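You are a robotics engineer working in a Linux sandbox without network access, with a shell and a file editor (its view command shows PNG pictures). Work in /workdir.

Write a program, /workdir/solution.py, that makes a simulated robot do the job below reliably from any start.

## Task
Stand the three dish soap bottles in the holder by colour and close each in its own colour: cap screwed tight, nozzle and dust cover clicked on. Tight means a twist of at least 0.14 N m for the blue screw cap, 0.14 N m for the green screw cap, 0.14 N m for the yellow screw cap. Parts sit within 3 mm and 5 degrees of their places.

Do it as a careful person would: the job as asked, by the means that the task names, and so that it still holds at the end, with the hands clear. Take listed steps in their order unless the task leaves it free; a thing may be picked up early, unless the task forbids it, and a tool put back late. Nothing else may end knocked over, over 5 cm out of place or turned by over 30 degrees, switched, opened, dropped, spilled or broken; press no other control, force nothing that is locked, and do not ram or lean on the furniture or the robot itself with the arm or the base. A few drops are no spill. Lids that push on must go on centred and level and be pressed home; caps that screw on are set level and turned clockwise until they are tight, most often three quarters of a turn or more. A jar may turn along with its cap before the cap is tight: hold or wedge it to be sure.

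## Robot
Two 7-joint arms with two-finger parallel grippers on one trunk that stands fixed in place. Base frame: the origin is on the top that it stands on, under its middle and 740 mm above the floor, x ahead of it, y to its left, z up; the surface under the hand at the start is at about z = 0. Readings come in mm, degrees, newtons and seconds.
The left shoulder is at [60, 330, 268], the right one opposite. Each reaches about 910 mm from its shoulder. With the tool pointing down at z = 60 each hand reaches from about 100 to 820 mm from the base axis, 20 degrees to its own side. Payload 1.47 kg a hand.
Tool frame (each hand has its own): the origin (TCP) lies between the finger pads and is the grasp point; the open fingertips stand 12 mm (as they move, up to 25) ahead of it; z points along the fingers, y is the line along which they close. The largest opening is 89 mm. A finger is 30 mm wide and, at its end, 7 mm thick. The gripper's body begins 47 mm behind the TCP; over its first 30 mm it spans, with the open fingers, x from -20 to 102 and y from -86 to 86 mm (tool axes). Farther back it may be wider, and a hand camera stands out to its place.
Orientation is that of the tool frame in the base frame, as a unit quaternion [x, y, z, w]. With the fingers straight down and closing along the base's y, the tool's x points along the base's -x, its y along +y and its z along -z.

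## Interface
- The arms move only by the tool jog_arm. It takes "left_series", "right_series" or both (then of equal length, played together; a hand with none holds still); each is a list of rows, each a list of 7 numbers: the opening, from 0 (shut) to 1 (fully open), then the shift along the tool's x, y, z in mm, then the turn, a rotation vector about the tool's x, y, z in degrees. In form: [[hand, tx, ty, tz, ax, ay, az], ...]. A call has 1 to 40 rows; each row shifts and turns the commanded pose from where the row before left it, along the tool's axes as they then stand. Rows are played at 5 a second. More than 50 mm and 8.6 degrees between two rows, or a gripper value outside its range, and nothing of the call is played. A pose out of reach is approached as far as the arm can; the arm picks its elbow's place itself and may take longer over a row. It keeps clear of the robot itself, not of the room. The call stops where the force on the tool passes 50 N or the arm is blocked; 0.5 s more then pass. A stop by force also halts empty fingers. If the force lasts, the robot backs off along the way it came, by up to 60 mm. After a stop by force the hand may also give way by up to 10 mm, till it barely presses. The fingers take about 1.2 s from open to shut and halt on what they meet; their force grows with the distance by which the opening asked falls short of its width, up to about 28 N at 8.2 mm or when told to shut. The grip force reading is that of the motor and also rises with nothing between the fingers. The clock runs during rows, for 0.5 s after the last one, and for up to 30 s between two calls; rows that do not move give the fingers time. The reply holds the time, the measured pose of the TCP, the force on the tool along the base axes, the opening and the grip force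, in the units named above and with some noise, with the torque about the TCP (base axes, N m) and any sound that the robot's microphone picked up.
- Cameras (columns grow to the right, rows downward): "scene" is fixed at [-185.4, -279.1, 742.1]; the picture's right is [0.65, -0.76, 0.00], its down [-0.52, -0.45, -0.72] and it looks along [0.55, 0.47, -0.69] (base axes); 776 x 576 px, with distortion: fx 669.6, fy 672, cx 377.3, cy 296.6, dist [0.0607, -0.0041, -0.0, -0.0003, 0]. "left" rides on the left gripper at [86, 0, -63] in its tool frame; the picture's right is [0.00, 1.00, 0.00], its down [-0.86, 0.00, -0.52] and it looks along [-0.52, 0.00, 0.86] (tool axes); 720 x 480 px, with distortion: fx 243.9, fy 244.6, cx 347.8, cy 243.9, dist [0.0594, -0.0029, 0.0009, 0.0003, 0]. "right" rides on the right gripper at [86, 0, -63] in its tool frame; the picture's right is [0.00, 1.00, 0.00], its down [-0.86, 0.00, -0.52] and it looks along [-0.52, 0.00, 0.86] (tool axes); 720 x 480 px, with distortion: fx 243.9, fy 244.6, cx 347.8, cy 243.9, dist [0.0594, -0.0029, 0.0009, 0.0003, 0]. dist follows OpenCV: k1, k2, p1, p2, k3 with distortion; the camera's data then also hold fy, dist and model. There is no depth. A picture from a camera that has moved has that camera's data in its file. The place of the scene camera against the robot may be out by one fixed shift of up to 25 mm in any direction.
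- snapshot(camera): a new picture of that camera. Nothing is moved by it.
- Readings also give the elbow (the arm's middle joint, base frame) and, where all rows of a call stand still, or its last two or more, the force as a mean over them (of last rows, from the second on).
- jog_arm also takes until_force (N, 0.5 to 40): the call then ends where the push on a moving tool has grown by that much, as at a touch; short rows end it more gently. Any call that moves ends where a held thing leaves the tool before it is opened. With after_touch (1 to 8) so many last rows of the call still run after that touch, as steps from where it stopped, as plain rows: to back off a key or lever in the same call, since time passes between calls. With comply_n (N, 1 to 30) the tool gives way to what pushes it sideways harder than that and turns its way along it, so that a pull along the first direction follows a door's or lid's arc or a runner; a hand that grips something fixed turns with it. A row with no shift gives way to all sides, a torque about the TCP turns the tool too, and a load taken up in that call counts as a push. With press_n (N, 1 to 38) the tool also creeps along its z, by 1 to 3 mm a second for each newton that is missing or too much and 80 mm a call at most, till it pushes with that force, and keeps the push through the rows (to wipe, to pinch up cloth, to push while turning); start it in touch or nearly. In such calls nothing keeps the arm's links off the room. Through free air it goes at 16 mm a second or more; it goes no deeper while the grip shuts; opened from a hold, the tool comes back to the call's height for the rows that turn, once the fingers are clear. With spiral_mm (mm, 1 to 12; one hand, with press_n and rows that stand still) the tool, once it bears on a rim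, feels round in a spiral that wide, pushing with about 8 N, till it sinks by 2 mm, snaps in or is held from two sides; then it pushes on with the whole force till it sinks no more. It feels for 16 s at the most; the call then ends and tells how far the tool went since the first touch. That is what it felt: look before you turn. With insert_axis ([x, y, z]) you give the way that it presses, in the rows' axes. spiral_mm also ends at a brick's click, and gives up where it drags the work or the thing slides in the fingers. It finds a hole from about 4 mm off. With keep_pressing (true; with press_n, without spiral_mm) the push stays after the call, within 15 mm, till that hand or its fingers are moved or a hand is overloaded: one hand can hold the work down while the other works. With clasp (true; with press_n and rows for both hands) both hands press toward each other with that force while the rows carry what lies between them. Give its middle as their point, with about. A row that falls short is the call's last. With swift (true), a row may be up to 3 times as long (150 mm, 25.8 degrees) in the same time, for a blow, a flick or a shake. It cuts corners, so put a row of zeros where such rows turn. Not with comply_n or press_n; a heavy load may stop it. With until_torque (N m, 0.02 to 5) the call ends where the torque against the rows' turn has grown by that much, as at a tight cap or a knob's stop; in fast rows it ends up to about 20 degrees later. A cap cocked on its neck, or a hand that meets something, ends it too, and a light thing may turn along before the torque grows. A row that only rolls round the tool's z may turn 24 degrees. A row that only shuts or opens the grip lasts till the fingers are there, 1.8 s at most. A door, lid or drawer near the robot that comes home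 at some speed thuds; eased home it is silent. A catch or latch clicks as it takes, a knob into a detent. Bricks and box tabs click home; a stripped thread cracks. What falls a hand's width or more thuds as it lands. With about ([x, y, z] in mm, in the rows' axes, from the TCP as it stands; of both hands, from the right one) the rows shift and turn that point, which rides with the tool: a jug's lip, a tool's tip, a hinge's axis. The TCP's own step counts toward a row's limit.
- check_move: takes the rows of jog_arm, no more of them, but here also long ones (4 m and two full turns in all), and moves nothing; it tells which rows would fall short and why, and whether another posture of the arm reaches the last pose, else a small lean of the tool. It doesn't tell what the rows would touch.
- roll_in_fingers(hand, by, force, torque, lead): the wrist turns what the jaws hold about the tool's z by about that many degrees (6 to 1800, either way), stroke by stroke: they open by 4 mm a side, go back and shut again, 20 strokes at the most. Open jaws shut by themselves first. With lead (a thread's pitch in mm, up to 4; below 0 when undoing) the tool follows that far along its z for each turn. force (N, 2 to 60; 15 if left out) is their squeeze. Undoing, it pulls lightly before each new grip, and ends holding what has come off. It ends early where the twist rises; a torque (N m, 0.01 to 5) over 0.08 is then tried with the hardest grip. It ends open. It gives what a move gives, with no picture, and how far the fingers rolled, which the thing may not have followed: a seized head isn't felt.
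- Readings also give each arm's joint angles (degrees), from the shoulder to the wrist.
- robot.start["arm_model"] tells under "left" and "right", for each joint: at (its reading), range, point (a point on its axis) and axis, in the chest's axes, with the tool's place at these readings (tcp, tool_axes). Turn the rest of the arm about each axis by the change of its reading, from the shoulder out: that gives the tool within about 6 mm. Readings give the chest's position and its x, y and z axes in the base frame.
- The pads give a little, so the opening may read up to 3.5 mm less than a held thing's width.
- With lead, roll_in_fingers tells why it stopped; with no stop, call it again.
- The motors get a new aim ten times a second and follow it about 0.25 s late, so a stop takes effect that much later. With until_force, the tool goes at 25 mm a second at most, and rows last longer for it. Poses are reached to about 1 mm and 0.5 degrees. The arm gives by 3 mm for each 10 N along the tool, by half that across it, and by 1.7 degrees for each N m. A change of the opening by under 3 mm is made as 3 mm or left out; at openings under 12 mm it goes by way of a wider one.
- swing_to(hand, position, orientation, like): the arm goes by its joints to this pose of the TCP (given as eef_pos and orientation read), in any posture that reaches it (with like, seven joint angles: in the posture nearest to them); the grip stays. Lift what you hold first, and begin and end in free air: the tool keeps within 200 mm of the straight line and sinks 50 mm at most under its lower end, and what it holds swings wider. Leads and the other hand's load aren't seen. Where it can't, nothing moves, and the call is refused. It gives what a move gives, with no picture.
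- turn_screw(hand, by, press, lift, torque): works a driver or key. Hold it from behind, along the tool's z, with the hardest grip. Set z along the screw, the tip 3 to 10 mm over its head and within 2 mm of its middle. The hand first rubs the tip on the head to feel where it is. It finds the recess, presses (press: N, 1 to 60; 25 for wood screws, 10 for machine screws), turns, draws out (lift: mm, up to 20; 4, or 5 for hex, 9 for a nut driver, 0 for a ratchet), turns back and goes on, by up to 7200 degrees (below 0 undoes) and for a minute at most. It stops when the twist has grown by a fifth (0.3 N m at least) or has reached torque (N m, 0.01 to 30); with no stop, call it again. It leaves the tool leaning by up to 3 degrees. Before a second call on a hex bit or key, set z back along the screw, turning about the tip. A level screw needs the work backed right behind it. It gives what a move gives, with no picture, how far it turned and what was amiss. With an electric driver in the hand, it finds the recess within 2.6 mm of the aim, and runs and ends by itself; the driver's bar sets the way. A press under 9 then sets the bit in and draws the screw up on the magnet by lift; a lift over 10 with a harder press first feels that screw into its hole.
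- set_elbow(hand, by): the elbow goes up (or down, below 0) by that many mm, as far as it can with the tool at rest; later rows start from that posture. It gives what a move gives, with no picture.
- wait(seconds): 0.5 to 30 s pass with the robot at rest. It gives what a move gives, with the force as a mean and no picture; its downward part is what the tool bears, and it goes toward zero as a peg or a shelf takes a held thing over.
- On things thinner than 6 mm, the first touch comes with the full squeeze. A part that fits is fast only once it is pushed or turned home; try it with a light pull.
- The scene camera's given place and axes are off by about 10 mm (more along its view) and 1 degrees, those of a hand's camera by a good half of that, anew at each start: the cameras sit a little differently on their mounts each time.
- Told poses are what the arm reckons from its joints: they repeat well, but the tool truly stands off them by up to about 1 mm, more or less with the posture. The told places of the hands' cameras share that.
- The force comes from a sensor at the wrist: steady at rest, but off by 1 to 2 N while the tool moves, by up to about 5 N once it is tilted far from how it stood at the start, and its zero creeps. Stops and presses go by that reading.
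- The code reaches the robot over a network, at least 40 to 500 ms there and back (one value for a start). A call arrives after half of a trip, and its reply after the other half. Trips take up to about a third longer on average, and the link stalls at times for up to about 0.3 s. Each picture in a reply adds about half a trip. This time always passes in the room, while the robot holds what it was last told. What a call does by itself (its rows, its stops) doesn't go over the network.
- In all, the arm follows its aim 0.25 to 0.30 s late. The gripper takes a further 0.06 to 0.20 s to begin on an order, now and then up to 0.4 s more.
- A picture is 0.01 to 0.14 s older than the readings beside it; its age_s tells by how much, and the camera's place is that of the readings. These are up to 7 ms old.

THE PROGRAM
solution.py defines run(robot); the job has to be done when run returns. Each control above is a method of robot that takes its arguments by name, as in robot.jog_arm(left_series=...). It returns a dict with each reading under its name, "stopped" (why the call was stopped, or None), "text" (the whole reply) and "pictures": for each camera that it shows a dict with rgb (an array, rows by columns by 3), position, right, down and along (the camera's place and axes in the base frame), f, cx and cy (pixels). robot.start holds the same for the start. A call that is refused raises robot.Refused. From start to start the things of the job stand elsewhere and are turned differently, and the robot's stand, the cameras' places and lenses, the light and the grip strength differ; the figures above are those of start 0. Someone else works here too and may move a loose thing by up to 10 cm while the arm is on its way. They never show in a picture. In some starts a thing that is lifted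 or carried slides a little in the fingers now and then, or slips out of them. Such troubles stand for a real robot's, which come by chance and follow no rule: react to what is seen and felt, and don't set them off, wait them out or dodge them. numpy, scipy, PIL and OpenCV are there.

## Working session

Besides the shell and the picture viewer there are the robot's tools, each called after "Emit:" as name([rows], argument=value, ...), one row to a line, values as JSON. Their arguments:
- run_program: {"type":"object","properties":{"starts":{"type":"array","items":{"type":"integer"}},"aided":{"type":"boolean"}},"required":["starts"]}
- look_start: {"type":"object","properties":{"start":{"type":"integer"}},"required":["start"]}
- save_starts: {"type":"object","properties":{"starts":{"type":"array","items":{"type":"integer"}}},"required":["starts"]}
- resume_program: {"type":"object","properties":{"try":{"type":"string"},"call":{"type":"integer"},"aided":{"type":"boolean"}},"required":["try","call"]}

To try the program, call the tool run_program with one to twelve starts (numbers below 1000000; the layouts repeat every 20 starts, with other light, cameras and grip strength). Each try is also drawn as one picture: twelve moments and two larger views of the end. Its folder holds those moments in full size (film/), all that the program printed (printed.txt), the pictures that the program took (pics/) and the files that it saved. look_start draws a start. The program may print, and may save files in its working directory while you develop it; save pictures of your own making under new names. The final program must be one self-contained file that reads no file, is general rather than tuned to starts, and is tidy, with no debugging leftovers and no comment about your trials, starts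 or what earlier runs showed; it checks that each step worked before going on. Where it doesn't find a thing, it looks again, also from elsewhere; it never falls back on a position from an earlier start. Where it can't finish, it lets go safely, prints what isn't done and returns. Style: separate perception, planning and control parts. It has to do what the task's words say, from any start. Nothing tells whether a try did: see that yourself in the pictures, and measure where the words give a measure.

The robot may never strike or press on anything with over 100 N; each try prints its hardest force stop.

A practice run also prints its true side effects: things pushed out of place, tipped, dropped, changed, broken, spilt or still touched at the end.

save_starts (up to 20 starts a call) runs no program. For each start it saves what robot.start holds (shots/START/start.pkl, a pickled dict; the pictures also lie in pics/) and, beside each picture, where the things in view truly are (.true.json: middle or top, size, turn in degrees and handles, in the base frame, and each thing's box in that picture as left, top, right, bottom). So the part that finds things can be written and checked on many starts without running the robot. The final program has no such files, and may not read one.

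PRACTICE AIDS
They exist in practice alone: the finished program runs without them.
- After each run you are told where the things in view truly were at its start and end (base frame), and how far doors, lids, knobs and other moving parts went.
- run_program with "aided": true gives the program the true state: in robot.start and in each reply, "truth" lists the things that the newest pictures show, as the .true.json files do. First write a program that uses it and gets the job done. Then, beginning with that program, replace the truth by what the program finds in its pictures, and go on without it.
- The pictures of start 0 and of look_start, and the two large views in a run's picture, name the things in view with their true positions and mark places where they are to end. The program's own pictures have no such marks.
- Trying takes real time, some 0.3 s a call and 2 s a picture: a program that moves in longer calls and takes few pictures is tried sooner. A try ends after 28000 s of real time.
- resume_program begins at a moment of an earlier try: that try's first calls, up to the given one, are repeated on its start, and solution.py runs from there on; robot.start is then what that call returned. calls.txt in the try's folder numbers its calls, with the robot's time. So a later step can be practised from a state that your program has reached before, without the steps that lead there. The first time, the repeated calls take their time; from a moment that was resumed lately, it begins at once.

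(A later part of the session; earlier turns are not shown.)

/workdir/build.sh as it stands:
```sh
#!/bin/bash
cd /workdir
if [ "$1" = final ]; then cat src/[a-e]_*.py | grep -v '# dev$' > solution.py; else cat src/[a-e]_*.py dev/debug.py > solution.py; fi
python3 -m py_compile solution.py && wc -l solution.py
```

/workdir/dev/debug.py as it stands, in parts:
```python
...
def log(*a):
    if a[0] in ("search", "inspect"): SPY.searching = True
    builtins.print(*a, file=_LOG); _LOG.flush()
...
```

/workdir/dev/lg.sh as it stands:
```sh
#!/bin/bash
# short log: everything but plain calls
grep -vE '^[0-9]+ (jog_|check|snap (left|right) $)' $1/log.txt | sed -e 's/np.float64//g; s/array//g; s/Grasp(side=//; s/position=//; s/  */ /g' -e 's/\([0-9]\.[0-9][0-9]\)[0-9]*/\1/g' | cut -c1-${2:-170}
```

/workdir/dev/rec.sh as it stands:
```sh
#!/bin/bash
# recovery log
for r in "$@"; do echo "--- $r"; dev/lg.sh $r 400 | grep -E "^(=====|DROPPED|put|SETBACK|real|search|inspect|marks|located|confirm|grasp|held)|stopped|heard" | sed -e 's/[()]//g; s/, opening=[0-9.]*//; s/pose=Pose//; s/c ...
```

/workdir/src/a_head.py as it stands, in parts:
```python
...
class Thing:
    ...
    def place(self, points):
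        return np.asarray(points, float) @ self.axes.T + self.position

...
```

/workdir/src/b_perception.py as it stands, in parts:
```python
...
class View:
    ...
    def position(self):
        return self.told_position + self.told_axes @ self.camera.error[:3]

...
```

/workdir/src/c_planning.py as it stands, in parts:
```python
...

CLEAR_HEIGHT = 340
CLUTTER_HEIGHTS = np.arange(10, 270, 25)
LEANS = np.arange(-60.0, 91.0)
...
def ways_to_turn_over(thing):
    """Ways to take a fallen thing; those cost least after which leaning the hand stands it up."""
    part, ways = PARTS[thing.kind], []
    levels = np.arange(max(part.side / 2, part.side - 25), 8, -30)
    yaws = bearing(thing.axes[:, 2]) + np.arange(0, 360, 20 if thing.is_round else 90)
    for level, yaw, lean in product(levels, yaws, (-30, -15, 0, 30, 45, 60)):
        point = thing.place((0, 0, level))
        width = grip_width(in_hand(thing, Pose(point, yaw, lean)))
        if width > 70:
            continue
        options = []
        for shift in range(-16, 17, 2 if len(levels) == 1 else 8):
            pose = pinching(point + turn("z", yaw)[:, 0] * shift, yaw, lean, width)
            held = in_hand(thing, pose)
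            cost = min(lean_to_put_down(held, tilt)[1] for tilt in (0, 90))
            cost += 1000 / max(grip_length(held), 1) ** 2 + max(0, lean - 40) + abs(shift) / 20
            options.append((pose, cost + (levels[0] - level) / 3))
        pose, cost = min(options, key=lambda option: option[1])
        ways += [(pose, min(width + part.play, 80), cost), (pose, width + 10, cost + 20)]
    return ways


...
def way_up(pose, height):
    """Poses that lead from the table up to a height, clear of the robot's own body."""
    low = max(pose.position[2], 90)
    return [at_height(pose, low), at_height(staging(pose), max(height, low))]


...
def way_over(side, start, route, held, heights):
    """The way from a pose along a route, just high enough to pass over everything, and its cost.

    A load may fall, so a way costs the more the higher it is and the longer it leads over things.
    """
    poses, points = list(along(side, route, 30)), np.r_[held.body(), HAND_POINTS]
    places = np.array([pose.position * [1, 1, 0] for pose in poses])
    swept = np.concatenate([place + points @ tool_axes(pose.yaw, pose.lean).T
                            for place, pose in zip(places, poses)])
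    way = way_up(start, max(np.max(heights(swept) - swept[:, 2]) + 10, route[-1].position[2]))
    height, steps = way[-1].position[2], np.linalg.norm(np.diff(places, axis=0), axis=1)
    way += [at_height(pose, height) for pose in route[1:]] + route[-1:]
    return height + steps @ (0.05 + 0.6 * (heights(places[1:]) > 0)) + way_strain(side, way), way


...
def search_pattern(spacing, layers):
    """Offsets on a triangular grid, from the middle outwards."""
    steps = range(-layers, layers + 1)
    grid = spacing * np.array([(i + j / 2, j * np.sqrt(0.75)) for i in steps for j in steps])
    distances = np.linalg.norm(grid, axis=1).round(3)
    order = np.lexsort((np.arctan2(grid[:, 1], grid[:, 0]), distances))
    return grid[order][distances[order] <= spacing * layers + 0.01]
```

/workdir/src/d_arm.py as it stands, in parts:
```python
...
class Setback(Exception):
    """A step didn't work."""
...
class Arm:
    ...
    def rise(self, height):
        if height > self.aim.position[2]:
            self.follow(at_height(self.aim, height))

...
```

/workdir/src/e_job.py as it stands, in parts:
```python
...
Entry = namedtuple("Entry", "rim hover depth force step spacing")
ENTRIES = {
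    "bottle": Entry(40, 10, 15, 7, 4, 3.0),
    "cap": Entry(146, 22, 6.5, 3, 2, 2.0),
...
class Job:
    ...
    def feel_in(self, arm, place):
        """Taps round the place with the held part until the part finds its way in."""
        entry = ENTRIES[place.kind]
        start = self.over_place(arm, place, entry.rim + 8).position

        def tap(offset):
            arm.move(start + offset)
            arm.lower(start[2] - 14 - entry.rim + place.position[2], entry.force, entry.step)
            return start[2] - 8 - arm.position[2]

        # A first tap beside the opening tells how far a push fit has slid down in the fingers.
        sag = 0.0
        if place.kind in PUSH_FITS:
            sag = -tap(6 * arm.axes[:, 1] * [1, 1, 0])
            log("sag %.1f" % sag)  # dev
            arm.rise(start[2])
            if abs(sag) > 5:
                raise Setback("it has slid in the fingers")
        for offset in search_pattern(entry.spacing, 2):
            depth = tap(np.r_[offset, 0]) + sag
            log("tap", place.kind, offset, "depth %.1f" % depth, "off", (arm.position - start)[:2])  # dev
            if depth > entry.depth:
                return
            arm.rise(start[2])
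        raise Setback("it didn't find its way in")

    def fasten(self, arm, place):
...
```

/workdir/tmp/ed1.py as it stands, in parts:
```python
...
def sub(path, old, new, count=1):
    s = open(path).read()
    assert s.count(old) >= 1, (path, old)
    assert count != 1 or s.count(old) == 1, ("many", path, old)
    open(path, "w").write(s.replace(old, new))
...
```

```bash
cd /workdir; python3 dev/margins.py runs/040_*; W=190 dev/rec.sh runs/040_start46 runs/040_start47 runs/040_start45 | head -120; grep -n -B8 -A3 "didn't get through" runs/040_start46/log.txt | cut -c1-420
```

```text
040_start44 rec 6..11 cal 0.96..0.97 share 0.68..1 shift 0.1..2.7 w -0.9..0.2 top 0..1.1 sag -0.2..0.3 cap 0.73..0.99 roll [544, 516, 528]
       bot 31.7 31.9 25.0 | cap 11.2 10.8 11.3 | noz 3.1 3.3 3.6 | cov 19.0 18.9 19.0
040_start45 rec 2.1..12 cal 0.97..0.98 share 0.82..1 shift 0..2.6 w -0.8..0.2 top -0.2..0.6 sag -0.3..0.4 cap 0.77..1 roll [505, 505, 525]
       bot 32.3 32.0 31.9 | cap 11.0 0.2 0.2 -0.0 -0.1 11.0 11.5 | noz 3.6 3.9 3.3 | cov 19.0 18.8 19.1
040_start46 rec 2.2..13 cal 0.96..0.98 share 0.72..1 shift 0.1..2.1 w -1.2..0.4 top 0..0.6 sag -0.2..0.4 cap 0.76..1 roll [544, 544, 528]
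       bot 31.8 26.9 32.4 | cap 10.9 11.4 11.3 | noz 3.6 3.7 3.9 | cov 19.0 19.1 19.2
040_start47 rec 4.5..12 cal 0.99..0.99 share 0.75..1 shift 0.1..2 w -11..0.3 top 0.1..0.8 sag -1.1..8.1 cap 0.76..0.98 roll [528, 506, 523]
       bot 32.0 32.1 32.0 | cap 11.2 11.2 11.2 | noz 3.7 3.8 3.8 | cov 18.9 19.0 19.0
--- runs/040_start46
===== yellow bottle
grasp 'left', [453.1, 341.8, 108. ], y67.09, l0, gap 85.23, c 27.72
confirm bottle yellow sight 1.00 share 1.00 [453.1 341.8 69. ] [ 0.1 -1.6 0. ] turned 0.2
confirm bottle yellow sight 1.00 share 1.00 [453.1 341.8 69. ] [-0.6 -1.8 0. ] turned 2.5
held [ -0. 0. 107.6] 36.06 36.0
SETBACK yellow bottle the left arm didn't get through
putting 0 cost 1
put Pose[290. , -19.7, 107.7], y90, l0.0 strain 0
===== yellow bottle
search 2.23 [278.9, -20.3, 69. ], [0., 0., 1.]
located 'bottle', 'yellow' [278.9 -20.3 69. ] tilt 0 dir 0 true [279.0, -20.0, 69.0], 0, -89.0
grasp 'left', [278.9, -20.3, 108. ], y89.52, l0, gap 49.42, c 0.41
confirm bottle yellow sight 1.00 share 1.00 [278.9 -20.3 69. ] [ 0.2 -0.8 0. ] turned 2.1
confirm bottle yellow sight 1.00 share 1.00 [278.9 -20.3 69. ] [ 0.4 -1.4 0. ] turned 1.4
held [ 0.2 0. 107.4] 36.15 36.0
===== green dust cover
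grasp 'left', [317.6, 159.2, 32.1], y350, l0, gap 5.18, c 23.37
confirm cover green sight 1.00 share 0.94 [317.6 159.2 12.5] [ 0.6 -0.8 0. ] turned 0.0
confirm cover green sight 1.00 share 0.94 [318.3 158.4 12.5] [0.3 0. 0. ] turned 0.0
held [-0.5 0. 32.2] 26.03 25.5
SETBACK green dust cover it slipped out of the fingers
===== green dust cover
search 2.0 [ 105.1, -103.1, 13. ], [-0.7, 0.7, 0. ]
grasp 'left', [ 137.6, -121.8, 78. ], y150, l0, gap 55.99, c 4.10
grasp 'left', [176.4, -32.9, 203. ], y224.54, l0, gap 100.0, c 12.25
inspect 2.0 [ 105.5, -101.4, 13. ], [-0.8, 0.6, 0. ]
grasp 'left', [ 134.6, -125. , 78. ], y140.89, l0, gap 57.24, c 4.08
grasp 'left', [-35.1, -66. , 293. ], y345.89, l0, gap 100.0, c 15.22
grasp 'left', [ -7. , -9.9, 293. ], y320.89, l0, gap 100.0, c 15.53
marks [4. 4.]
marks []
located 'cover', 'green' [ 105.8 -101.7 13. ] tilt 90 dir -39 true [106.0, -102.0, 13.0], 90, -129.0
grasp 'left', [ 113.8, -108.2, 31.8], y140.76, l-30, gap 100.0, c 17.47
confirm cover green sight 1.00 share 0.96 [ 105.8 -101.7 13. ] [-0.1 0. 0. ] turned 0.2
held [-10.4 0. 28.1] 25.99 24.8
putting 0 cost 14
put Pose[196.5, -94.4, 28.3], y345, l50.0 strain 2
grasp 'left', [ 199.2, -123. , 79.6], y120, l0, gap 54.95, c 4.02
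grasp 'left', [ 153.8, -116.9, 79.6], y404.82, l0, gap 54.89, c 4.11
grasp 'left', [216.7, -80.9, 79.6], y194.82, l0, gap 50.23, c 4.28
inspect 1.89 [183.8, -91.4, 12.5], [0., 0., 1.]
marks []
marks [1. 0.]
located 'cover', 'green' [183.8 -91.4 12.5] tilt 0 dir 0 true [184.0, -91.0, 13.0], 0, 60.0
grasp 'left', [183.8, -91.4, 32.1], y130, l0, gap 100.0, c 0.40
confirm cover green sight 1.00 share 0.91 [183.8 -91.4 12.5] [ 0.3 -0.4 0. ] turned 0.0
confirm cover green sight 1.00 share 0.94 [184.1 -91.9 12.5] [-0.3 0.5 0. ] turned 0.0
held [-0.8 0. 32.5] 25.94 25.2
--- runs/040_start47
===== blue bottle
grasp 'right', [ 378.5, -254.5, 108. ], y243.42, l0, gap 91.19, c 5.89
confirm bottle blue sight 1.00 share 1.00 [ 378.5 -254.5 69. ] [-1.1 1.1 0. ] turned 5.1
confirm bottle blue sight 1.00 share 1.00 [ 378.5 -254.5 69. ] [-0.7 0.9 0. ] turned 3.8
held [ 0.1 0. 107.8] 36.19 36.1
SETBACK blue bottle it slipped out of the fingers
===== blue bottle
search 2.51 [ 376.6, -253.5, 69. ], [0., 0., 1.]
located 'bottle', 'blue' [ 376.6 -253.5 69. ] tilt 0 dir 0 true [378.0, -254.0, 69.0], 0, -116.0
grasp 'right', [ 376.6, -253.5, 108. ], y243.27, l0, gap 89.62, c 5.89
confirm bottle blue sight 1.00 share 1.00 [ 376.6 -253.5 69. ] [0.6 1. 0. ] turned 0.1
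confirm bottle blue sight 1.00 share 1.00 [ 376.6 -253.5 69. ] [1. 1. 0.] turned 0.8
held [ -0.5 0. 107.5] 35.99 36.1
===== blue screw cap
grasp 'left', [238.1, 272.1, 31. ], y170, l-20, gap 17.98, c 31.20
confirm cap blue sight 1.00 share 1.00 [234. 272.8 18. ] [ 1.2 -0.2 0. ] turned 0.0
held [ 6.8 0. 30. ] 31.02 31.2
putting 0 cost 3
put Pose[302.8, 297.2, 30.6], y135, l-20.0 strain 1
grasp 'left', [299.5, 300.8, 29.4], y180, l0, gap 18.18, c 1.67
confirm cap blue sight 1.00 share 1.00 [299.5 300.8 18. ] [ 0.3 -0.6 0. ] turned 0.0
confirm cap blue sight 1.00 share 0.97 [299.8 300.2 18. ] [-0.2 0.1 0. ] turned 0.0
held [-0.3 0. 28.9] 31.02 30.4
SETBACK blue screw cap it slipped out of the fingers
===== blue screw cap
search 2.9 [348.9, 288.1, 13.6], [ 0.8, -0.2, -0.5]
grasp 'left', [348.9, 250.6, 78.6], y90, l0, gap 30.32, c 4.56
grasp 'left', [312.9, 277.5, 78.6], y376.37, l0, gap 31.53, c 6.48
inspect 1.82 [349.2, 289. , 13.6], [ 0.8, -0.2, -0.5]
grasp 'left', [312.6, 280.9, 78.6], y12.46, l0, gap 31.02, c 6.61
grasp 'left', [464.2, 200.7, 293.6], y142.46, l0, gap 100.0, c 14.49
located 'cap', 'blue' [349.3 288.9 13.6] tilt 121 dir -13 true [349.0, 288.0, 14.0], 122, -99.0
grasp 'left', [339.6, 281.1, 30.8], y257.11, l30, gap 25.33, c 98.17
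confirm cap blue sight 1.00 share 0.87 [349.3 288.9 13.6] [-0.6 -1.1 0. ] turned 0.5
held [ 4.9 0. 15. ] 41.40 30.4
SETBACK blue screw cap the grip missed it
===== blue screw cap
search 3.76 [349.9, 283.6, 13.6], [ 0.8, 0.3, -0.5]
grasp 'left', [349.9, 246.1, 78.6], y90, l0, gap 25.95, c 4.53
grasp 'left', [313.9, 273.3, 78.6], y376.02, l0, gap 31.88, c 6.45
inspect 1.9 [350.6, 283.9, 13.6], [ 0.8, 0.3, -0.5]
grasp 'left', [323.7, 257.8, 78.6], y44.18, l0, gap 49.46, c 5.59
grasp 'left', [454.6, 385. , 293.6], y224.18, l0, gap 100.0, c 14.35
located 'cap', 'blue' [350.7 283.8 13.6] tilt 121 dir 18 true [351.0, 284.0, 14.0], 122, -88.0
grasp 'left', [349.1, 283.3, 30.5], y17.94, l0, gap 33.25, c 96.47
confirm cap blue sight 1.00 share 0.98 [350.7 283.8 13.6] [ 0. -0.3 0. ] turned 1.7
held [13.7 0. 8.1] 31.00 31.2
putting late [179, 182, 193]
put Pose[249. , 215.2, 29.6], y210, l-31.0 strain 2
grasp 'left', [277.8, 210.3, 80.5], y180, l0, gap 32.37, c 4.75
grasp 'left', [250.9, 174.3, 80.5], y106.36, l0, gap 18.46, c 4.81
inspect 1.68 [242.1, 207.1, 15.5], [-0.9, -0.5, 0. ]
grasp 'left', [279.5, 209.6, 80.5], y-176.08, l0, gap 26.67, c 4.75
grasp 'left', [220. , 176.7, 80.5], y53.91, l0, gap 37.98, c 5.63
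located 'cap', 'blue' [242.3 207.1 15.5] tilt 90 dir -151 true [242.0, 207.0, 16.0], 90, 119.0
grasp 'right', [239.5, 205.6, 31.6], y28.93, l-30, gap 12.91, c 15.69
confirm cap blue sight 1.00 share 1.00 [242.3 207.1 15.5] [-1.2 1.1 0. ] turned 0.4
held [-9.3 0. 24.6] 31.02 30.4
putting 0 cost 14
put Pose[195.2, 140. , 30.1], y180, l40.0 strain 1
grasp 'right', [243.1, 159.1, 87.2], y210, l0, gap 23.95, c 5.01
grasp 'right', [221. , 104.3, 87.2], y106.03, l0, gap 19.98, c 5.61
inspect 2.0 [201. , 140.8, 18. ], [0., 0., 1.]
located 'cap', 'blue' [201. 140.8 18. ] tilt 0 dir 0 true [202.0, 141.0, 18.0], 0, -77.0
grasp 'right', [201. , 140.8, 29.3], y230, l0, gap 40.90, c 0.92
confirm cap blue sight 1.00 share 1.00 [201. 140.8 18. ] [ 0. -0.2 0. ] turned 0.0
confirm cap blue sight 1.00 share 0.88 [201. 140.6 18. ] [0.1 0.3 0. ] turned 0.0
held [-0.3 0. 29.6] 30.90 30.8
351 roll r 788.2 {'by': 720, 'force': 25, 'torque': 0.2, 'lead': 3} [338.8, 85.1, 159.7] yaw142.2  ['fingers rolled: 506.0', 'strokes: 5', 'stopped: the twist at the wrist rose to the torque
===== green nozzle
135-93 snap left 
136-confirm bottle yellow sight 1.00 share 1.00 [453.1 341.8  69. ] [-0.6 -1.8  0. ] turned 2.5
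137-94 jog_ l 191.9  [453.5, 342.1, 107.6] yaw67.2 F [-0.2, 0.2, -0.1] Tz 0.02 w 36.0 25.5 q [-1, -3, 0, 142, 0, 41, -115] 
138-held [ -0.    0.  107.6] 36.06114655121962 36.0
139-95 check l ['every row is in reach']
140-96 jog_ l 201.6  [304.4, 0.4, 158.0] yaw89.8 F [-0.1, 0.0, -2.8] Tz 0.0 w 36.0 25.1 q [12, -8, 41, 136, 7, 50, -42] 
141-97 jog_ l 204.8  [385.0, -37.2, 159.7] yaw89.5 F [-9.7, 0.8, 5.8] Tz -0.05 w 42.5 24.5 q [10, 12, 39, 117, -7, 56, -37] 
142-98 jog_ l 205.8  [385.9, -37.5, 159.7] yaw89.5 F [-9.5, 2.1, 9.7] Tz -0.11 w 42.5 24.4 q [10, 12, 39, 117, -7, 56, -37] 
143:SETBACK yellow bottle the left arm didn't get through
144-putting 0 cost 1
145-99 check l ['every row is in reach']
146-put Pose(position=array([290. , -19.7, 107.7]), yaw=90, lean=np.float64(0.0)) strain 0
```

```bash
cd /workdir && sed -n 146,156p runs/040_start46/log.txt | cut -c1-260; echo; grep -h "^tap bottle" runs/0[34]*/log.txt | awk '{for(i=1;i<=NF;i++) if($i=="depth") print $(i+1)}' | sort -n | awk '$1>8 && $1<31' | tr '\n' ' '; echo; grep -h "^sag" runs/0[34]*/log.txt | awk '$2>1.7{print $2}' | sort -n | tr '\n' ' '; grep -h -B12 "the grip missed it" runs/0[34]*/log.txt | grep "^held" | cut -c1-80
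```

```text
put Pose(position=array([290. , -19.7, 107.7]), yaw=90, lean=np.float64(0.0)) strain 0
100 jog_ l 211.3  [293.5, -18.1, 155.3] yaw90.2 F [-0.1, 0.1, -2.8] Tz 0.0 w 32.3 24.9 q [13, -6, 43, 134, 5, 50, -37] 
101 jog_ l 213.2 {'until_force': 4} [293.1, -18.4, 129.6] yaw90.2 F [-0.2, 0.1, -2.8] Tz 0.01 w 32.3 24.8 q [13, -2, 43, 136, 2, 45, -35] ['stopped in row 7 (left hand): the force on the tool changed by as much as was asked']
102 jog_ l 214.6  [293.2, -18.5, 129.7] yaw90.2 F [-0.4, -0.1, -0.3] Tz 0.01 w 50.0 0.1 q [13, -2, 43, 136, 2, 45, -35] 
===== yellow bottle
103 check l ['every row is in reach']
104 jog_ l 216.5  [293.1, -18.3, 340.2] yaw90.2 F [-0.4, 0.2, -0.6] Tz 0.0 w 50.0 0.0 q [14, -15, 36, 111, 9, 81, -41] 
105 swin l 218.4 {'position': [380.0, 230.0, 340.0]} [379.8, 230.2, 339.9] yaw-179.8 F [-0.2, 0.0, -0.9] Tz 0.01 w 50.0 0.0 q [17, -28, 0, 125, 0, 83, 17] 
106 jog_ l 220.0  [379.8, 230.3, 339.9] yaw-179.9 F [-0.1, -0.1, -0.7] Tz 0.0 w 88.7 0.1 q [17, -28, 0, 125, 0, 83, 17] 
107 snap left [('yellow dish soap bottle', [279.0, -20.0, 69.0], 0)]
108 swin l 221.7 {'position': [230.0, 110.0, 340.0]} [229.3, 110.6, 339.6] yaw-179.8 F [0.0, 0.3, -0.8] Tz 0.01 w 88.7 0.1 q [53, -39, -1, 132, 0, 87, 53] 

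23.9 24.9 25.0 25.0 26.9 28.0 29.2 
2.5 6.9 7.0 8.1 held [-4.4  0.  13.9] 41.412558100697986 33.5
held [-4.   0.  14.3] 41.413899850011106 33.2
held [ 4.9  0.  15. ] 41.40758941020957 30.4
```

```bash
cd /workdir && cat > tmp/ed15.py <<'EOF'
from ed1 import *
sub(E, '"bottle": Entry(40, 10, 15, 7, 4, 3.0)', '"bottle": Entry(40, HEADROOM, 15, 7, 4, 3.0)')
sub(C, "CLEAR_HEIGHT = 340\n", "CLEAR_HEIGHT, HEADROOM = 340, 14\n")
sub(C, '''    way = way_up(start, max(np.max(heights(swept) - swept[:, 2]) + 10, route[-1].position[2]))
    height, steps = way[-1].position[2], np.linalg.norm(np.diff(places, axis=0), axis=1)
''', '''    needed = np.max(heights(swept) - swept[:, 2]) + HEADROOM
    way = way_up(start, max(needed, route[-1].position[2]))
    height, steps = way[-1].position[2], np.linalg.norm(np.diff(places, axis=0), axis=1)
''')
sub(C, "options.append((pose, cost + (levels[0] - level) / 3))", "options.append((pose, cost + (levels[0] - level) / 3 + 3 * max(0, width - part.width)))")
EOF
PYTHONPATH=tmp python3 tmp/ed15.py && ./build.sh && awk 'length > 100 && !/# dev$/ {print FILENAME FNR": "$0}' src/*
```

```text
1744 solution.py
```

Emit:
run_program(starts=[48,49,50,51], aided=true)

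```text
start 48: the program ran to its end; ended at 1065 s after 354 calls; force stops 0; side effects: none; picture: runs/041_start48/film.png
truly, at the start (base frame, mm): blue dish soap bottle middle [323.0, -189.0, 69.0], turned -141.0 degrees; green dish soap bottle middle [350.0, 245.0, 69.0], turned -109.0 degrees; yellow dish soap bottle middle [379.0, 337.0, 69.0], turned 33.0 degrees; blue screw cap middle [273.0, 336.0, 18.0], turned -169.0 degrees; blue nozzle middle [228.0, -40.0, 9.0], turned 69.0 degrees; blue dust cover middle [117.0, 49.0, 13.0], turned -1.0 degrees; green screw cap middle [247.0, -178.0, 18.0], turned -121.0 degrees; green nozzle middle [175.0, 58.0, 9.0], turned -12.0 degrees; green dust cover middle [226.0, 25.0, 13.0], turned -118.0 degrees; yellow screw cap middle [283.0, 209.0, 18.0], turned -92.0 degrees; yellow nozzle middle [179.0, -4.0, 9.0], turned 57.0 degrees; yellow dust cover middle [237.0, 259.0, 13.0], turned -144.0 degrees; leaflet middle [569.0, 60.0, 133.0], turned -90.0 degrees; pump barrel middle [360.0, -335.0, 42.0], turned -90.0 degrees; gasket middle [337.0, -425.0, 19.0], turned -90.0 degrees
truly, at the end (base frame, mm): blue dish soap bottle middle [340.0, 85.0, 77.0], turned -90.0 degrees; green dish soap bottle middle [340.0, 0.0, 77.0], turned -91.0 degrees; yellow dish soap bottle middle [340.0, -85.0, 77.0], turned 88.0 degrees; blue screw cap middle [340.0, 85.0, 148.0], turned -143.0 degrees; blue dust cover middle [340.0, 85.0, 161.0], turned -51.0 degrees; green screw cap middle [340.0, 0.0, 148.0], turned 19.0 degrees; green dust cover middle [340.0, 0.0, 161.0], turned -159.0 degrees; yellow screw cap middle [340.0, -85.0, 148.0], turned 33.0 degrees; yellow nozzle middle [340.0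, -85.0, 161.0], turned 87.0 degrees; yellow dust cover middle [340.0, -85.0, 161.0], turned 125.0 degrees; leaflet middle [569.0, -590.0, 133.0], turned -90.0 degrees; piston middle [360.0, -660.0, 38.0], turned -90.0 degrees; gasket middle [337.0, -425.0, 19.0], turned -90.0 degrees; valve ball middle [275.0, -425.0, 19.0], turned -90.0 degrees; pump barrel middle [360.0, -335.0, 42.0], turned -90.0 degrees
All three bottles are closed.

start 49: the program ran to its end; ended at 1153 s after 436 calls; force stops 0; side effects: none; picture: runs/041_start49/film.png
truly, at the start (base frame, mm): blue dish soap bottle middle [395.0, -202.0, 69.0], turned -133.0 degrees; green dish soap bottle middle [440.0, 266.0, 69.0], turned 178.0 degrees; yellow dish soap bottle middle [367.0, 336.0, 69.0], turned 100.0 degrees; blue screw cap middle [170.0, 293.0, 18.0], turned 40.0 degrees; blue nozzle middle [262.0, -139.0, 9.0], turned 13.0 degrees; blue dust cover middle [222.0, 51.0, 13.0], turned 5.0 degrees; green screw cap middle [347.0, -126.0, 18.0], turned -128.0 degrees; green nozzle middle [294.0, 134.0, 9.0], turned 105.0 degrees; green dust cover middle [288.0, 91.0, 13.0], turned -145.0 degrees; yellow screw cap middle [286.0, 274.0, 18.0], turned -70.0 degrees; yellow nozzle middle [275.0, -4.0, 9.0], turned 144.0 degrees; yellow dust cover middle [216.0, 125.0, 13.0], turned 25.0 degrees; pump barrel middle [410.0, -285.0, 42.0], turned -90.0 degrees; ball cage middle [320.0, -285.0, 9.0], turned -90.0 degrees; leaflet middle [590.0, 55.0, 133.0], turned -93.0 degrees; gasket middle [387.0, -375.0, 19.0], turned -90.0 degrees
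truly, at the end (base frame, mm): blue dish soap bottle middle [390.0, 134.0, 77.0], turned -90.0 degrees; green dish soap bottle middle [390.0, 49.0, 77.0], turned 90.0 degrees; yellow dish soap bottle middle [390.0, -35.0, 77.0], turned 91.0 degrees; blue screw cap middle [390.0, 134.0, 148.0], turned -92.0 degrees; blue dust cover middle [390.0, 134.0, 161.0], turned -35.0 degrees; green screw cap middle [390.0, 49.0, 148.0], turned 63.0 degrees; green dust cover middle [390.0, 49.0, 161.0], turned -165.0 degrees; yellow screw cap middle [390.0, -35.0, 148.0], turned 63.0 degrees; yellow nozzle middle [390.0, -35.0, 161.0], turned 114.0 degrees; yellow dust cover middle [390.0, -35.0, 161.0], turned -15.0 degrees; piston middle [410.0, -610.0, 38.0], turned -90.0 degrees; leaflet middle [619.0, -540.0, 133.0], turned -90.0 degrees; gasket middle [387.0, -375.0, 19.0], turned -90.0 degrees; valve ball middle [325.0, -375.0, 19.0], turned -90.0 degrees
yellow bottle: it isn't where it was
green nozzle: it didn't find its way in
All three bottles are closed.

start 50: the program ran to its end; ended at 937 s after 372 calls; force stops 0; side effects: none; picture: runs/041_start50/film.png
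truly, at the start (base frame, mm): blue dish soap bottle middle [374.0, -205.0, 69.0], turned -21.0 degrees; green dish soap bottle middle [396.0, 251.0, 69.0], turned 71.0 degrees; yellow dish soap bottle middle [376.0, 372.0, 69.0], turned -17.0 degrees; blue screw cap middle [268.0, 346.0, 18.0], turned -20.0 degrees; blue nozzle middle [268.0, 58.0, 9.0], turned 71.0 degrees; blue dust cover middle [218.0, 101.0, 13.0], turned -7.0 degrees; green screw cap middle [270.0, -126.0, 18.0], turned 98.0 degrees; green nozzle middle [175.0, 169.0, 9.0], turned -105.0 degrees; green dust cover middle [182.0, -20.0, 13.0], turned 167.0 degrees; yellow screw cap middle [301.0, 269.0, 18.0], turned 166.0 degrees; yellow nozzle middle [271.0, 2.0, 9.0], turned -140.0 degrees; yellow dust cover middle [48.0, 150.0, 13.0], turned 8.0 degrees; leaflet middle [566.0, 92.0, 133.0], turned -91.0 degrees; pump barrel middle [360.0, -285.0, 42.0], turned -90.0 degrees; ball cage middle [270.0, -285.0, 9.0], turned -90.0 degrees; gasket middle [337.0, -375.0, 19.0], turned -90.0 degrees
truly, at the end (base frame, mm): blue dish soap bottle middle [340.0, 135.0, 77.0], turned 91.0 degrees; green dish soap bottle middle [340.0, 51.0, 77.0], turned -90.0 degrees; yellow dish soap bottle middle [340.0, -35.0, 77.0], turned -91.0 degrees; blue screw cap middle [340.0, 135.0, 148.0], turned 156.0 degrees; blue dust cover middle [340.0, 135.0, 161.0], turned 33.0 degrees; green screw cap middle [340.0, 51.0, 148.0], turned 21.0 degrees; green nozzle middle [340.0, 51.0, 161.0], turned -76.0 degrees; green dust cover middle [340.0, 51.0, 161.0], turned -154.0 degrees; yellow screw cap middle [340.0, -35.0, 148.0], turned -59.0 degrees; yellow dust cover middle [340.0, -35.0, 161.0], turned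 99.0 degrees; piston middle [360.0, -610.0, 38.0], turned -90.0 degrees; leaflet middle [569.0, -540.0, 133.0], turned -90.0 degrees; gasket middle [337.0, -375.0, 19.0], turned -90.0 degrees; valve ball middle [275.0, -375.0, 19.0], turned -90.0 degrees
green screw cap: it isn't where it was
All three bottles are closed.

start 51: the program ran to its end; ended at 1034 s after 376 calls; force stops 0; side effects: none; picture: runs/041_start51/film.png
truly, at the start (base frame, mm): blue dish soap bottle middle [373.0, -190.0, 69.0], turned -158.0 degrees; green dish soap bottle middle [381.0, 212.0, 69.0], turned -179.0 degrees; yellow dish soap bottle middle [197.0, 312.0, 69.0], turned -65.0 degrees; blue screw cap middle [353.0, 311.0, 18.0], turned 37.0 degrees; blue nozzle middle [188.0, -116.0, 9.0], turned -150.0 degrees; blue dust cover middle [260.0, -14.0, 13.0], turned -126.0 degrees; green screw cap middle [102.0, -124.0, 18.0], turned 41.0 degrees; green nozzle middle [99.0, 88.0, 9.0], turned 157.0 degrees; green dust cover middle [192.0, -48.0, 13.0], turned -154.0 degrees; yellow screw cap middle [207.0, 117.0, 18.0], turned -93.0 degrees; yellow nozzle middle [238.0, -137.0, 9.0], turned -14.0 degrees; yellow dust cover middle [209.0, 206.0, 13.0], turned 167.0 degrees; leaflet middle [543.0, 51.0, 133.0], turned -91.0 degrees; pump barrel middle [360.0, -335.0, 42.0], turned -90.0 degrees; ball cage middle [270.0, -335.0, 9.0], turned -90.0 degrees
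truly, at the end (base frame, mm): blue dish soap bottle middle [340.0, 85.0, 77.0], turned -90.0 degrees; green dish soap bottle middle [341.0, 1.0, 77.0], turned -90.0 degrees; yellow dish soap bottle middle [340.0, -85.0, 77.0], turned -89.0 degrees; blue screw cap middle [340.0, 85.0, 148.0], turned -143.0 degrees; blue nozzle middle [340.0, 85.0, 161.0], turned -179.0 degrees; blue dust cover middle [340.0, 85.0, 161.0], turned 144.0 degrees; green screw cap middle [341.0, 1.0, 148.0], turned -176.0 degrees; green nozzle middle [341.0, 1.0, 161.0], turned -140.0 degrees; green dust cover middle [341.0, 1.0, 161.0], turned -118.0 degrees; yellow screw cap middle [340.0, -85.0, 148.0], turned 50.0 degrees; yellow dust cover middle [340.0, -85.0, 161.0], turned -153.0 degrees; leaflet middle [569.0, -590.0, 133.0], turned -90.0 degrees; piston middle [360.0, -660.0, 38.0], turned -90.0 degrees; gasket middle [337.0, -425.0, 19.0], turned -90.0 degrees; valve ball middle [275.0, -425.0, 19.0], turned -90.0 degrees; pump barrel middle [360.0, -335.0, 42.0], turned -90.0 degrees
green bottle: it slipped out of the fingers
green nozzle: it has slid in the fingers
All three bottles are closed.
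```

```bash
cd /workdir; python3 dev/margins.py runs/041_*; awk '/===== green nozzle/{f=1} /===== (blue|yellow)/{f=0} f' runs/041_start49/log.txt | grep -E "^(tap|sag|cap at|held|confirm|grasp|SET|put|=====)" | cut -c1-170
```

```text
041_start48 rec 1.6..12 cal 0.98..1 share 0.74..1 shift 0..3 w -1.3..0.1 top 0.2..0.9 sag -0.2..0.4 cap 0.75..1 roll [529, 529, 539]
       bot 32.0 31.9 31.8 | cap 10.8 11.6 10.5 | noz 3.7 3.5 3.9 | cov 19.2 18.9 19.0
041_start49 rec 1.2..13 cal 0.98..0.98 share 0.76..1 shift 0.1..2.2 w -1.3..0.4 top 0.2..1.2 sag -0.3..0.2 cap 0.77..0.99 roll [543, 544, 538]
       bot 32.0 25.0 32.1 | cap 11.2 10.6 10.9 | noz 1.9 -1.7 -1.7 -2.0 1.0 1.9 2.0 -1.9 -1.7 -1.8 -1.7 -1.9 1.8 -1.7 -1.7 -1.8 -1.7 2.0 1.6 4.2 4.2 3.9 | cov 19.0 19.2 19.0
041_start50 rec 4.9..14 cal 0.97..0.99 share 0.74..1 shift 0.1..1.7 w -0.7..0.3 top -0.4..0.8 sag -0.5..0.2 cap 0.73..1 roll [528, 542, 528]
       bot 31.8 32.4 31.9 | cap 11.3 11.2 11.3 | noz 3.8 3.6 3.8 | cov 18.9 19.0 19.0
041_start51 rec 5.9..12 cal 0.98..0.98 share 0.72..1 shift 0.1..2.7 w -0.9..0.4 top -0.2..0.7 sag -0.3..6.9 cap 0.7..1 roll [543, 527, 537]
       bot 32.0 31.7 32.3 | cap 11.0 11.0 10.9 | noz 3.0 4.0 4.0 | cov 19.0 19.0 19.0
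===== green nozzle
grasp Grasp(side='left', pose=Pose(position=array([292.9, 134.5,  28.7]), yaw=90, lean=0), opening=np.float64(35.0), clearance=np.float64(18.050270518362545), cost=np.flo
confirm nozzle green sight 1.00 share 0.98 [292.9 134.5   8.5] [1.5 0.4 0. ] turned 0.0
confirm nozzle green sight 1.00 share 0.84 [294.3 134.9   8.5] [0.2 0.3 0. ] turned 0.0
held [-0.2  0.  29.1] 17.024028232497983 16.7
cap at [-0.4 -0.4] (np.float64(1.0), np.float64(0.9733333333333334))
sag 0.1
tap nozzle [0. 0.] depth 1.9 off [ 1.3 -0.2]
tap nozzle [-0.9 -1.6] depth -1.7 off [ 0.2 -1.9]
tap nozzle [ 0.9 -1.6] depth -1.7 off [ 1.8 -1.2]
tap nozzle [1.8 0. ] depth -2.0 off [ 3.2 -0.1]
tap nozzle [0.9 1.6] depth 1.0 off [1.7 1. ]
tap nozzle [-0.9  1.6] depth 1.9 off [0.  0.8]
tap nozzle [-1.8  0. ] depth 2.0 off [-0.4 -0.2]
tap nozzle [-2.7 -1.6] depth -1.9 off [-1.8 -1.8]
tap nozzle [ 0.  -3.1] depth -1.7 off [ 1.3 -3.4]
tap nozzle [ 2.7 -1.6] depth -1.8 off [ 4.  -1.8]
tap nozzle [2.7 1.6] depth -1.7 off [3.3 1.2]
tap nozzle [0.  3.1] depth -1.9 off [1.2 2.8]
tap nozzle [-2.7  1.6] depth 1.8 off [-1.4  1. ]
tap nozzle [-1.8 -3.1] depth -1.7 off [-0.9 -3.1]
tap nozzle [ 1.8 -3.1] depth -1.7 off [ 2.7 -3.2]
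tap nozzle [3.6 0. ] depth -1.8 off [ 4.2 -0.5]
tap nozzle [1.8 3.1] depth -1.7 off [2.5 2.3]
tap nozzle [-1.8  3.1] depth 2.0 off [-0.5  2.6]
tap nozzle [-3.6  0. ] depth 1.6 off [-2.9 -0.2]
SETBACK green nozzle it didn't find its way in
putting 0 cost 3
put Pose(position=array([270. , 159.8,  29.1]), yaw=90, lean=np.float64(0.0)) strain 1
===== green nozzle
grasp Grasp(side='left', pose=Pose(position=array([253. , 126.8,  73.5]), yaw=60, lean=0), opening=88.8, clearance=np.float64(36.72375568601119), cost=np.float64(4.768815
grasp Grasp(side='left', pose=Pose(position=array([235.5, 168.9,  73.5]), yaw=np.float64(345.1662096355326), lean=0), opening=88.8, clearance=np.float64(36.72375568601119
grasp Grasp(side='left', pose=Pose(position=array([272.2, 158.6,  28.7]), yaw=130, lean=0), opening=np.float64(34.935309867559674), clearance=np.float64(20.34653014338489
confirm nozzle green sight 1.00 share 0.96 [272.2 158.6   8.5] [-0.8 -0.   0. ] turned 0.0
confirm nozzle green sight 1.00 share 0.76 [271.4 158.5   8.5] [0.2 0.1 0. ] turned 0.0
held [ 0.1  0.  29.2] 16.948271803150725 17.3
cap at [-0.3 -0.1] (np.float64(1.0), np.float64(0.974025974025974))
sag 0.2
tap nozzle [0. 0.] depth 4.2 off [ 0.7 -0.5]
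```

```bash
cd /workdir && cat > tmp/ed16.py <<'EOF'
from ed1 import *
sub(E, '''        # A first tap beside the opening tells how far a push fit has slid down in the fingers.
''', '''        # Taps on the rim tell how far the part has slid down in the fingers. A push fit sinks in
        # so little that it begins with one on purpose.
''')
sub(E, '''            arm.rise(start[2])
            if abs(sag) > 5:
                raise Setback("it has slid in the fingers")
        for offset in search_pattern(entry.spacing, 2):
            depth = tap(np.r_[offset, 0]) + sag
            log("tap", place.kind, offset, "depth %.1f" % depth, "off", (arm.position - start)[:2])  # dev
            if depth > entry.depth:
                return
            arm.rise(start[2])
''', '''            arm.rise(start[2])
        for offset in search_pattern(entry.spacing, 2):
            if abs(sag) > 5:
                raise Setback("it has slid in the fingers")
            depth = tap(np.r_[offset, 0])
            log("tap", place.kind, offset, "depth %.1f" % (depth + sag), "off", (arm.position - start)[:2])  # dev
            if depth + sag > entry.depth:
                return
            sag = max(sag, -depth)
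            arm.rise(start[2])
''')
EOF
PYTHONPATH=tmp python3 tmp/ed16.py && ./build.sh
```

```text
1746 solution.py
```

Emit:
run_program(starts=[52,53,54,55], aided=true)

```text
start 52: the program ran to its end; ended at 1018 s after 357 calls; force stops 0; side effects: none; picture: runs/042_start52/film.png
truly, at the start (base frame, mm): blue dish soap bottle middle [313.0, -228.0, 69.0], turned 118.0 degrees; green dish soap bottle middle [419.0, 147.0, 69.0], turned -64.0 degrees; yellow dish soap bottle middle [486.0, 306.0, 69.0], turned -104.0 degrees; blue screw cap middle [281.0, 330.0, 18.0], turned -106.0 degrees; blue nozzle middle [198.0, -95.0, 9.0], turned -86.0 degrees; blue dust cover middle [218.0, 113.0, 13.0], turned 53.0 degrees; green screw cap middle [244.0, -143.0, 18.0], turned 78.0 degrees; green nozzle middle [258.0, 174.0, 9.0], turned -70.0 degrees; green dust cover middle [264.0, 50.0, 13.0], turned 129.0 degrees; yellow screw cap middle [326.0, 207.0, 18.0], turned -31.0 degrees; yellow nozzle middle [202.0, 43.0, 9.0], turned 50.0 degrees; yellow dust cover middle [267.0, 252.0, 13.0], turned -130.0 degrees; leaflet middle [576.0, -11.0, 133.0], turned -92.0 degrees; pump barrel middle [360.0, -335.0, 42.0], turned -90.0 degrees; ball cage middle [270.0, -335.0, 9.0], turned -90.0 degrees; gasket middle [337.0, -425.0, 19.0], turned -90.0 degrees
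truly, at the end (base frame, mm): blue dish soap bottle middle [340.0, 85.0, 77.0], turned 90.0 degrees; green dish soap bottle middle [340.0, 0.0, 77.0], turned 92.0 degrees; yellow dish soap bottle middle [340.0, -85.0, 77.0], turned -90.0 degrees; blue screw cap middle [340.0, 85.0, 148.0], turned 35.0 degrees; blue dust cover middle [340.0, 85.0, 161.0], turned 13.0 degrees; green screw cap middle [340.0, 0.0, 148.0], turned -140.0 degrees; green dust cover middle [340.0, 0.0, 161.0], turned -141.0 degrees; yellow screw cap middle [340.0, -85.0, 148.0], turned 37.0 degrees; yellow nozzle middle [340.0, -85.0, 161.0], turned -1.0 degrees; yellow dust cover middle [340.0, -85.0, 161.0], turned -164.0 degrees; leaflet middle [569.0, -590.0, 133.0], turned -90.0 degrees; piston middle [360.0, -660.0, 38.0], turned -90.0 degrees; gasket middle [337.0, -425.0, 19.0], turned -90.0 degrees; valve ball middle [275.0, -425.0, 19.0], turned -90.0 degrees; pump barrel middle [360.0, -335.0, 42.0], turned -90.0 degrees
yellow screw cap: it isn't where it was
All three bottles are closed.

start 53: the program ran to its end; ended at 1070 s after 376 calls; force stops 0; side effects: none; picture: runs/042_start53/film.png
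truly, at the start (base frame, mm): blue dish soap bottle middle [358.0, -251.0, 69.0], turned -105.0 degrees; green dish soap bottle middle [350.0, 172.0, 69.0], turned 79.0 degrees; yellow dish soap bottle middle [330.0, 339.0, 69.0], turned 17.0 degrees; blue screw cap middle [200.0, 279.0, 18.0], turned 136.0 degrees; blue nozzle middle [337.0, -176.0, 9.0], turned 81.0 degrees; blue dust cover middle [271.0, 41.0, 13.0], turned -97.0 degrees; green screw cap middle [124.0, -152.0, 18.0], turned -15.0 degrees; green nozzle middle [170.0, 33.0, 9.0], turned 100.0 degrees; green dust cover middle [217.0, 2.0, 13.0], turned -10.0 degrees; yellow screw cap middle [262.0, 247.0, 18.0], turned -123.0 degrees; yellow nozzle middle [227.0, -123.0, 9.0], turned 111.0 degrees; yellow dust cover middle [124.0, 232.0, 13.0], turned -120.0 degrees; leaflet middle [500.0, 34.0, 133.0], turned -93.0 degrees; pump barrel middle [360.0, -335.0, 42.0], turned -90.0 degrees; ball cage middle [270.0, -335.0, 9.0], turned -90.0 degrees; gasket middle [337.0, -425.0, 19.0], turned -90.0 degrees
truly, at the end (base frame, mm): blue dish soap bottle middle [340.0, 84.0, 77.0], turned -90.0 degrees; green dish soap bottle middle [340.0, 0.0, 77.0], turned 88.0 degrees; yellow dish soap bottle middle [340.0, -84.0, 77.0], turned -90.0 degrees; blue screw cap middle [340.0, 84.0, 148.0], turned 166.0 degrees; blue nozzle middle [340.0, 84.0, 161.0], turned 81.0 degrees; blue dust cover middle [340.0, 84.0, 161.0], turned -92.0 degrees; green screw cap middle [340.0, 0.0, 148.0], turned 124.0 degrees; green dust cover middle [340.0, 0.0, 161.0], turned -41.0 degrees; yellow screw cap middle [340.0, -84.0, 148.0], turned 8.0 degrees; yellow dust cover middle [340.0, -84.0, 161.0], turned -79.0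 degrees; leaflet middle [569.0, -590.0, 133.0], turned -90.0 degrees; piston middle [360.0, -660.0, 38.0], turned -90.0 degrees; gasket middle [337.0, -425.0, 19.0], turned -90.0 degrees; valve ball middle [275.0, -425.0, 19.0], turned -90.0 degrees; pump barrel middle [360.0, -335.0, 42.0], turned -90.0 degrees
All three bottles are closed.

start 54: the program ran to its end; ended at 941 s after 353 calls; force stops 0; side effects: none; picture: runs/042_start54/film.png
truly, at the start (base frame, mm): blue dish soap bottle middle [445.0, -225.0, 69.0], turned 83.0 degrees; green dish soap bottle middle [386.0, 187.0, 69.0], turned -73.0 degrees; yellow dish soap bottle middle [375.0, 294.0, 69.0], turned -118.0 degrees; blue screw cap middle [220.0, 284.0, 18.0], turned -47.0 degrees; blue nozzle middle [139.0, -67.0, 9.0], turned -153.0 degrees; blue dust cover middle [259.0, -16.0, 13.0], turned 36.0 degrees; green screw cap middle [359.0, -222.0, 18.0], turned -162.0 degrees; green nozzle middle [79.0, 32.0, 9.0], turned -11.0 degrees; green dust cover middle [195.0, 10.0, 13.0], turned -62.0 degrees; yellow screw cap middle [269.0, 149.0, 18.0], turned -167.0 degrees; yellow nozzle middle [139.0, -20.0, 9.0], turned 38.0 degrees; yellow dust cover middle [320.0, 202.0, 13.0], turned -27.0 degrees; leaflet middle [556.0, 53.0, 133.0], turned -93.0 degrees; pump barrel middle [360.0, -335.0, 42.0], turned -90.0 degrees; ball cage middle [270.0, -335.0, 9.0], turned -90.0 degrees; gasket middle [337.0, -425.0, 19.0], turned -90.0 degrees
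truly, at the end (base frame, mm): blue dish soap bottle middle [340.0, 85.0, 77.0], turned -90.0 degrees; green dish soap bottle middle [340.0, -1.0, 77.0], turned -90.0 degrees; yellow dish soap bottle middle [340.0, -85.0, 77.0], turned -89.0 degrees; blue screw cap middle [340.0, 85.0, 148.0], turned 38.0 degrees; blue dust cover middle [340.0, 85.0, 161.0], turned 126.0 degrees; green screw cap middle [340.0, -1.0, 148.0], turned 98.0 degrees; green dust cover middle [340.0, -1.0, 161.0], turned -102.0 degrees; yellow screw cap middle [340.0, -85.0, 148.0], turned 125.0 degrees; yellow nozzle middle [340.0, -85.0, 161.0], turned -42.0 degrees; yellow dust cover middle [340.0, -85.0, 161.0], turned -78.0 degrees; leaflet middle [569.0, -590.0, 133.0], turned -90.0 degrees; piston middle [360.0, -660.0, 38.0], turned -90.0 degrees; gasket middle [337.0, -425.0, 19.0], turned -90.0 degrees; valve ball middle [275.0, -425.0, 19.0], turned -90.0 degrees; pump barrel middle [360.0, -335.0, 42.0], turned -90.0 degrees
All three bottles are closed.

start 55: the program ran to its end; ended at 976 s after 369 calls; force stops 0; side effects: none; picture: runs/042_start55/film.png
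truly, at the start (base frame, mm): blue dish soap bottle middle [434.0, -181.0, 69.0], turned -55.0 degrees; green dish soap bottle middle [365.0, 198.0, 69.0], turned 85.0 degrees; yellow dish soap bottle middle [259.0, 365.0, 69.0], turned -163.0 degrees; blue screw cap middle [238.0, 278.0, 18.0], turned -177.0 degrees; blue nozzle middle [322.0, -172.0, 9.0], turned 58.0 degrees; green screw cap middle [269.0, -162.0, 18.0], turned -3.0 degrees; green nozzle middle [196.0, 97.0, 9.0], turned -82.0 degrees; green dust cover middle [210.0, -17.0, 13.0], turned -164.0 degrees; yellow screw cap middle [238.0, 218.0, 18.0], turned 105.0 degrees; yellow nozzle middle [256.0, 60.0, 9.0], turned -81.0 degrees; yellow dust cover middle [291.0, 217.0, 13.0], turned -58.0 degrees; leaflet middle [570.0, 108.0, 133.0], turned -92.0 degrees; pump barrel middle [360.0, -335.0, 42.0], turned -90.0 degrees; ball cage middle [270.0, -335.0, 9.0], turned -90.0 degrees; gasket middle [337.0, -425.0, 19.0], turned -90.0 degrees; valve ball middle [275.0, -425.0, 19.0], turned -90.0 degrees
truly, at the end (base frame, mm): blue dish soap bottle middle [339.0, 86.0, 77.0], turned -90.0 degrees; green dish soap bottle middle [340.0, 0.0, 77.0], turned -91.0 degrees; yellow dish soap bottle middle [340.0, -85.0, 77.0], turned 90.0 degrees; blue screw cap middle [339.0, 86.0, 148.0], turned -115.0 degrees; blue dust cover middle [339.0, 86.0, 161.0], turned -23.0 degrees; green screw cap middle [340.0, 0.0, 148.0], turned -120.0 degrees; green dust cover middle [340.0, 0.0, 161.0], turned -124.0 degrees; yellow screw cap middle [340.0, -85.0, 148.0], turned -11.0 degrees; yellow nozzle middle [340.0, -85.0, 161.0], turned -170.0 degrees; yellow dust cover middle [340.0, -85.0, 161.0],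 turned -103.0 degrees; leaflet middle [569.0, -590.0, 133.0], turned -90.0 degrees; piston middle [360.0, -660.0, 38.0], turned -90.0 degrees; gasket middle [337.0, -425.0, 19.0], turned -90.0 degrees; valve ball middle [275.0, -425.0, 19.0], turned -90.0 degrees; pump barrel middle [360.0, -335.0, 42.0], turned -90.0 degrees
blue bottle: the grip missed it
All three bottles are closed.
```

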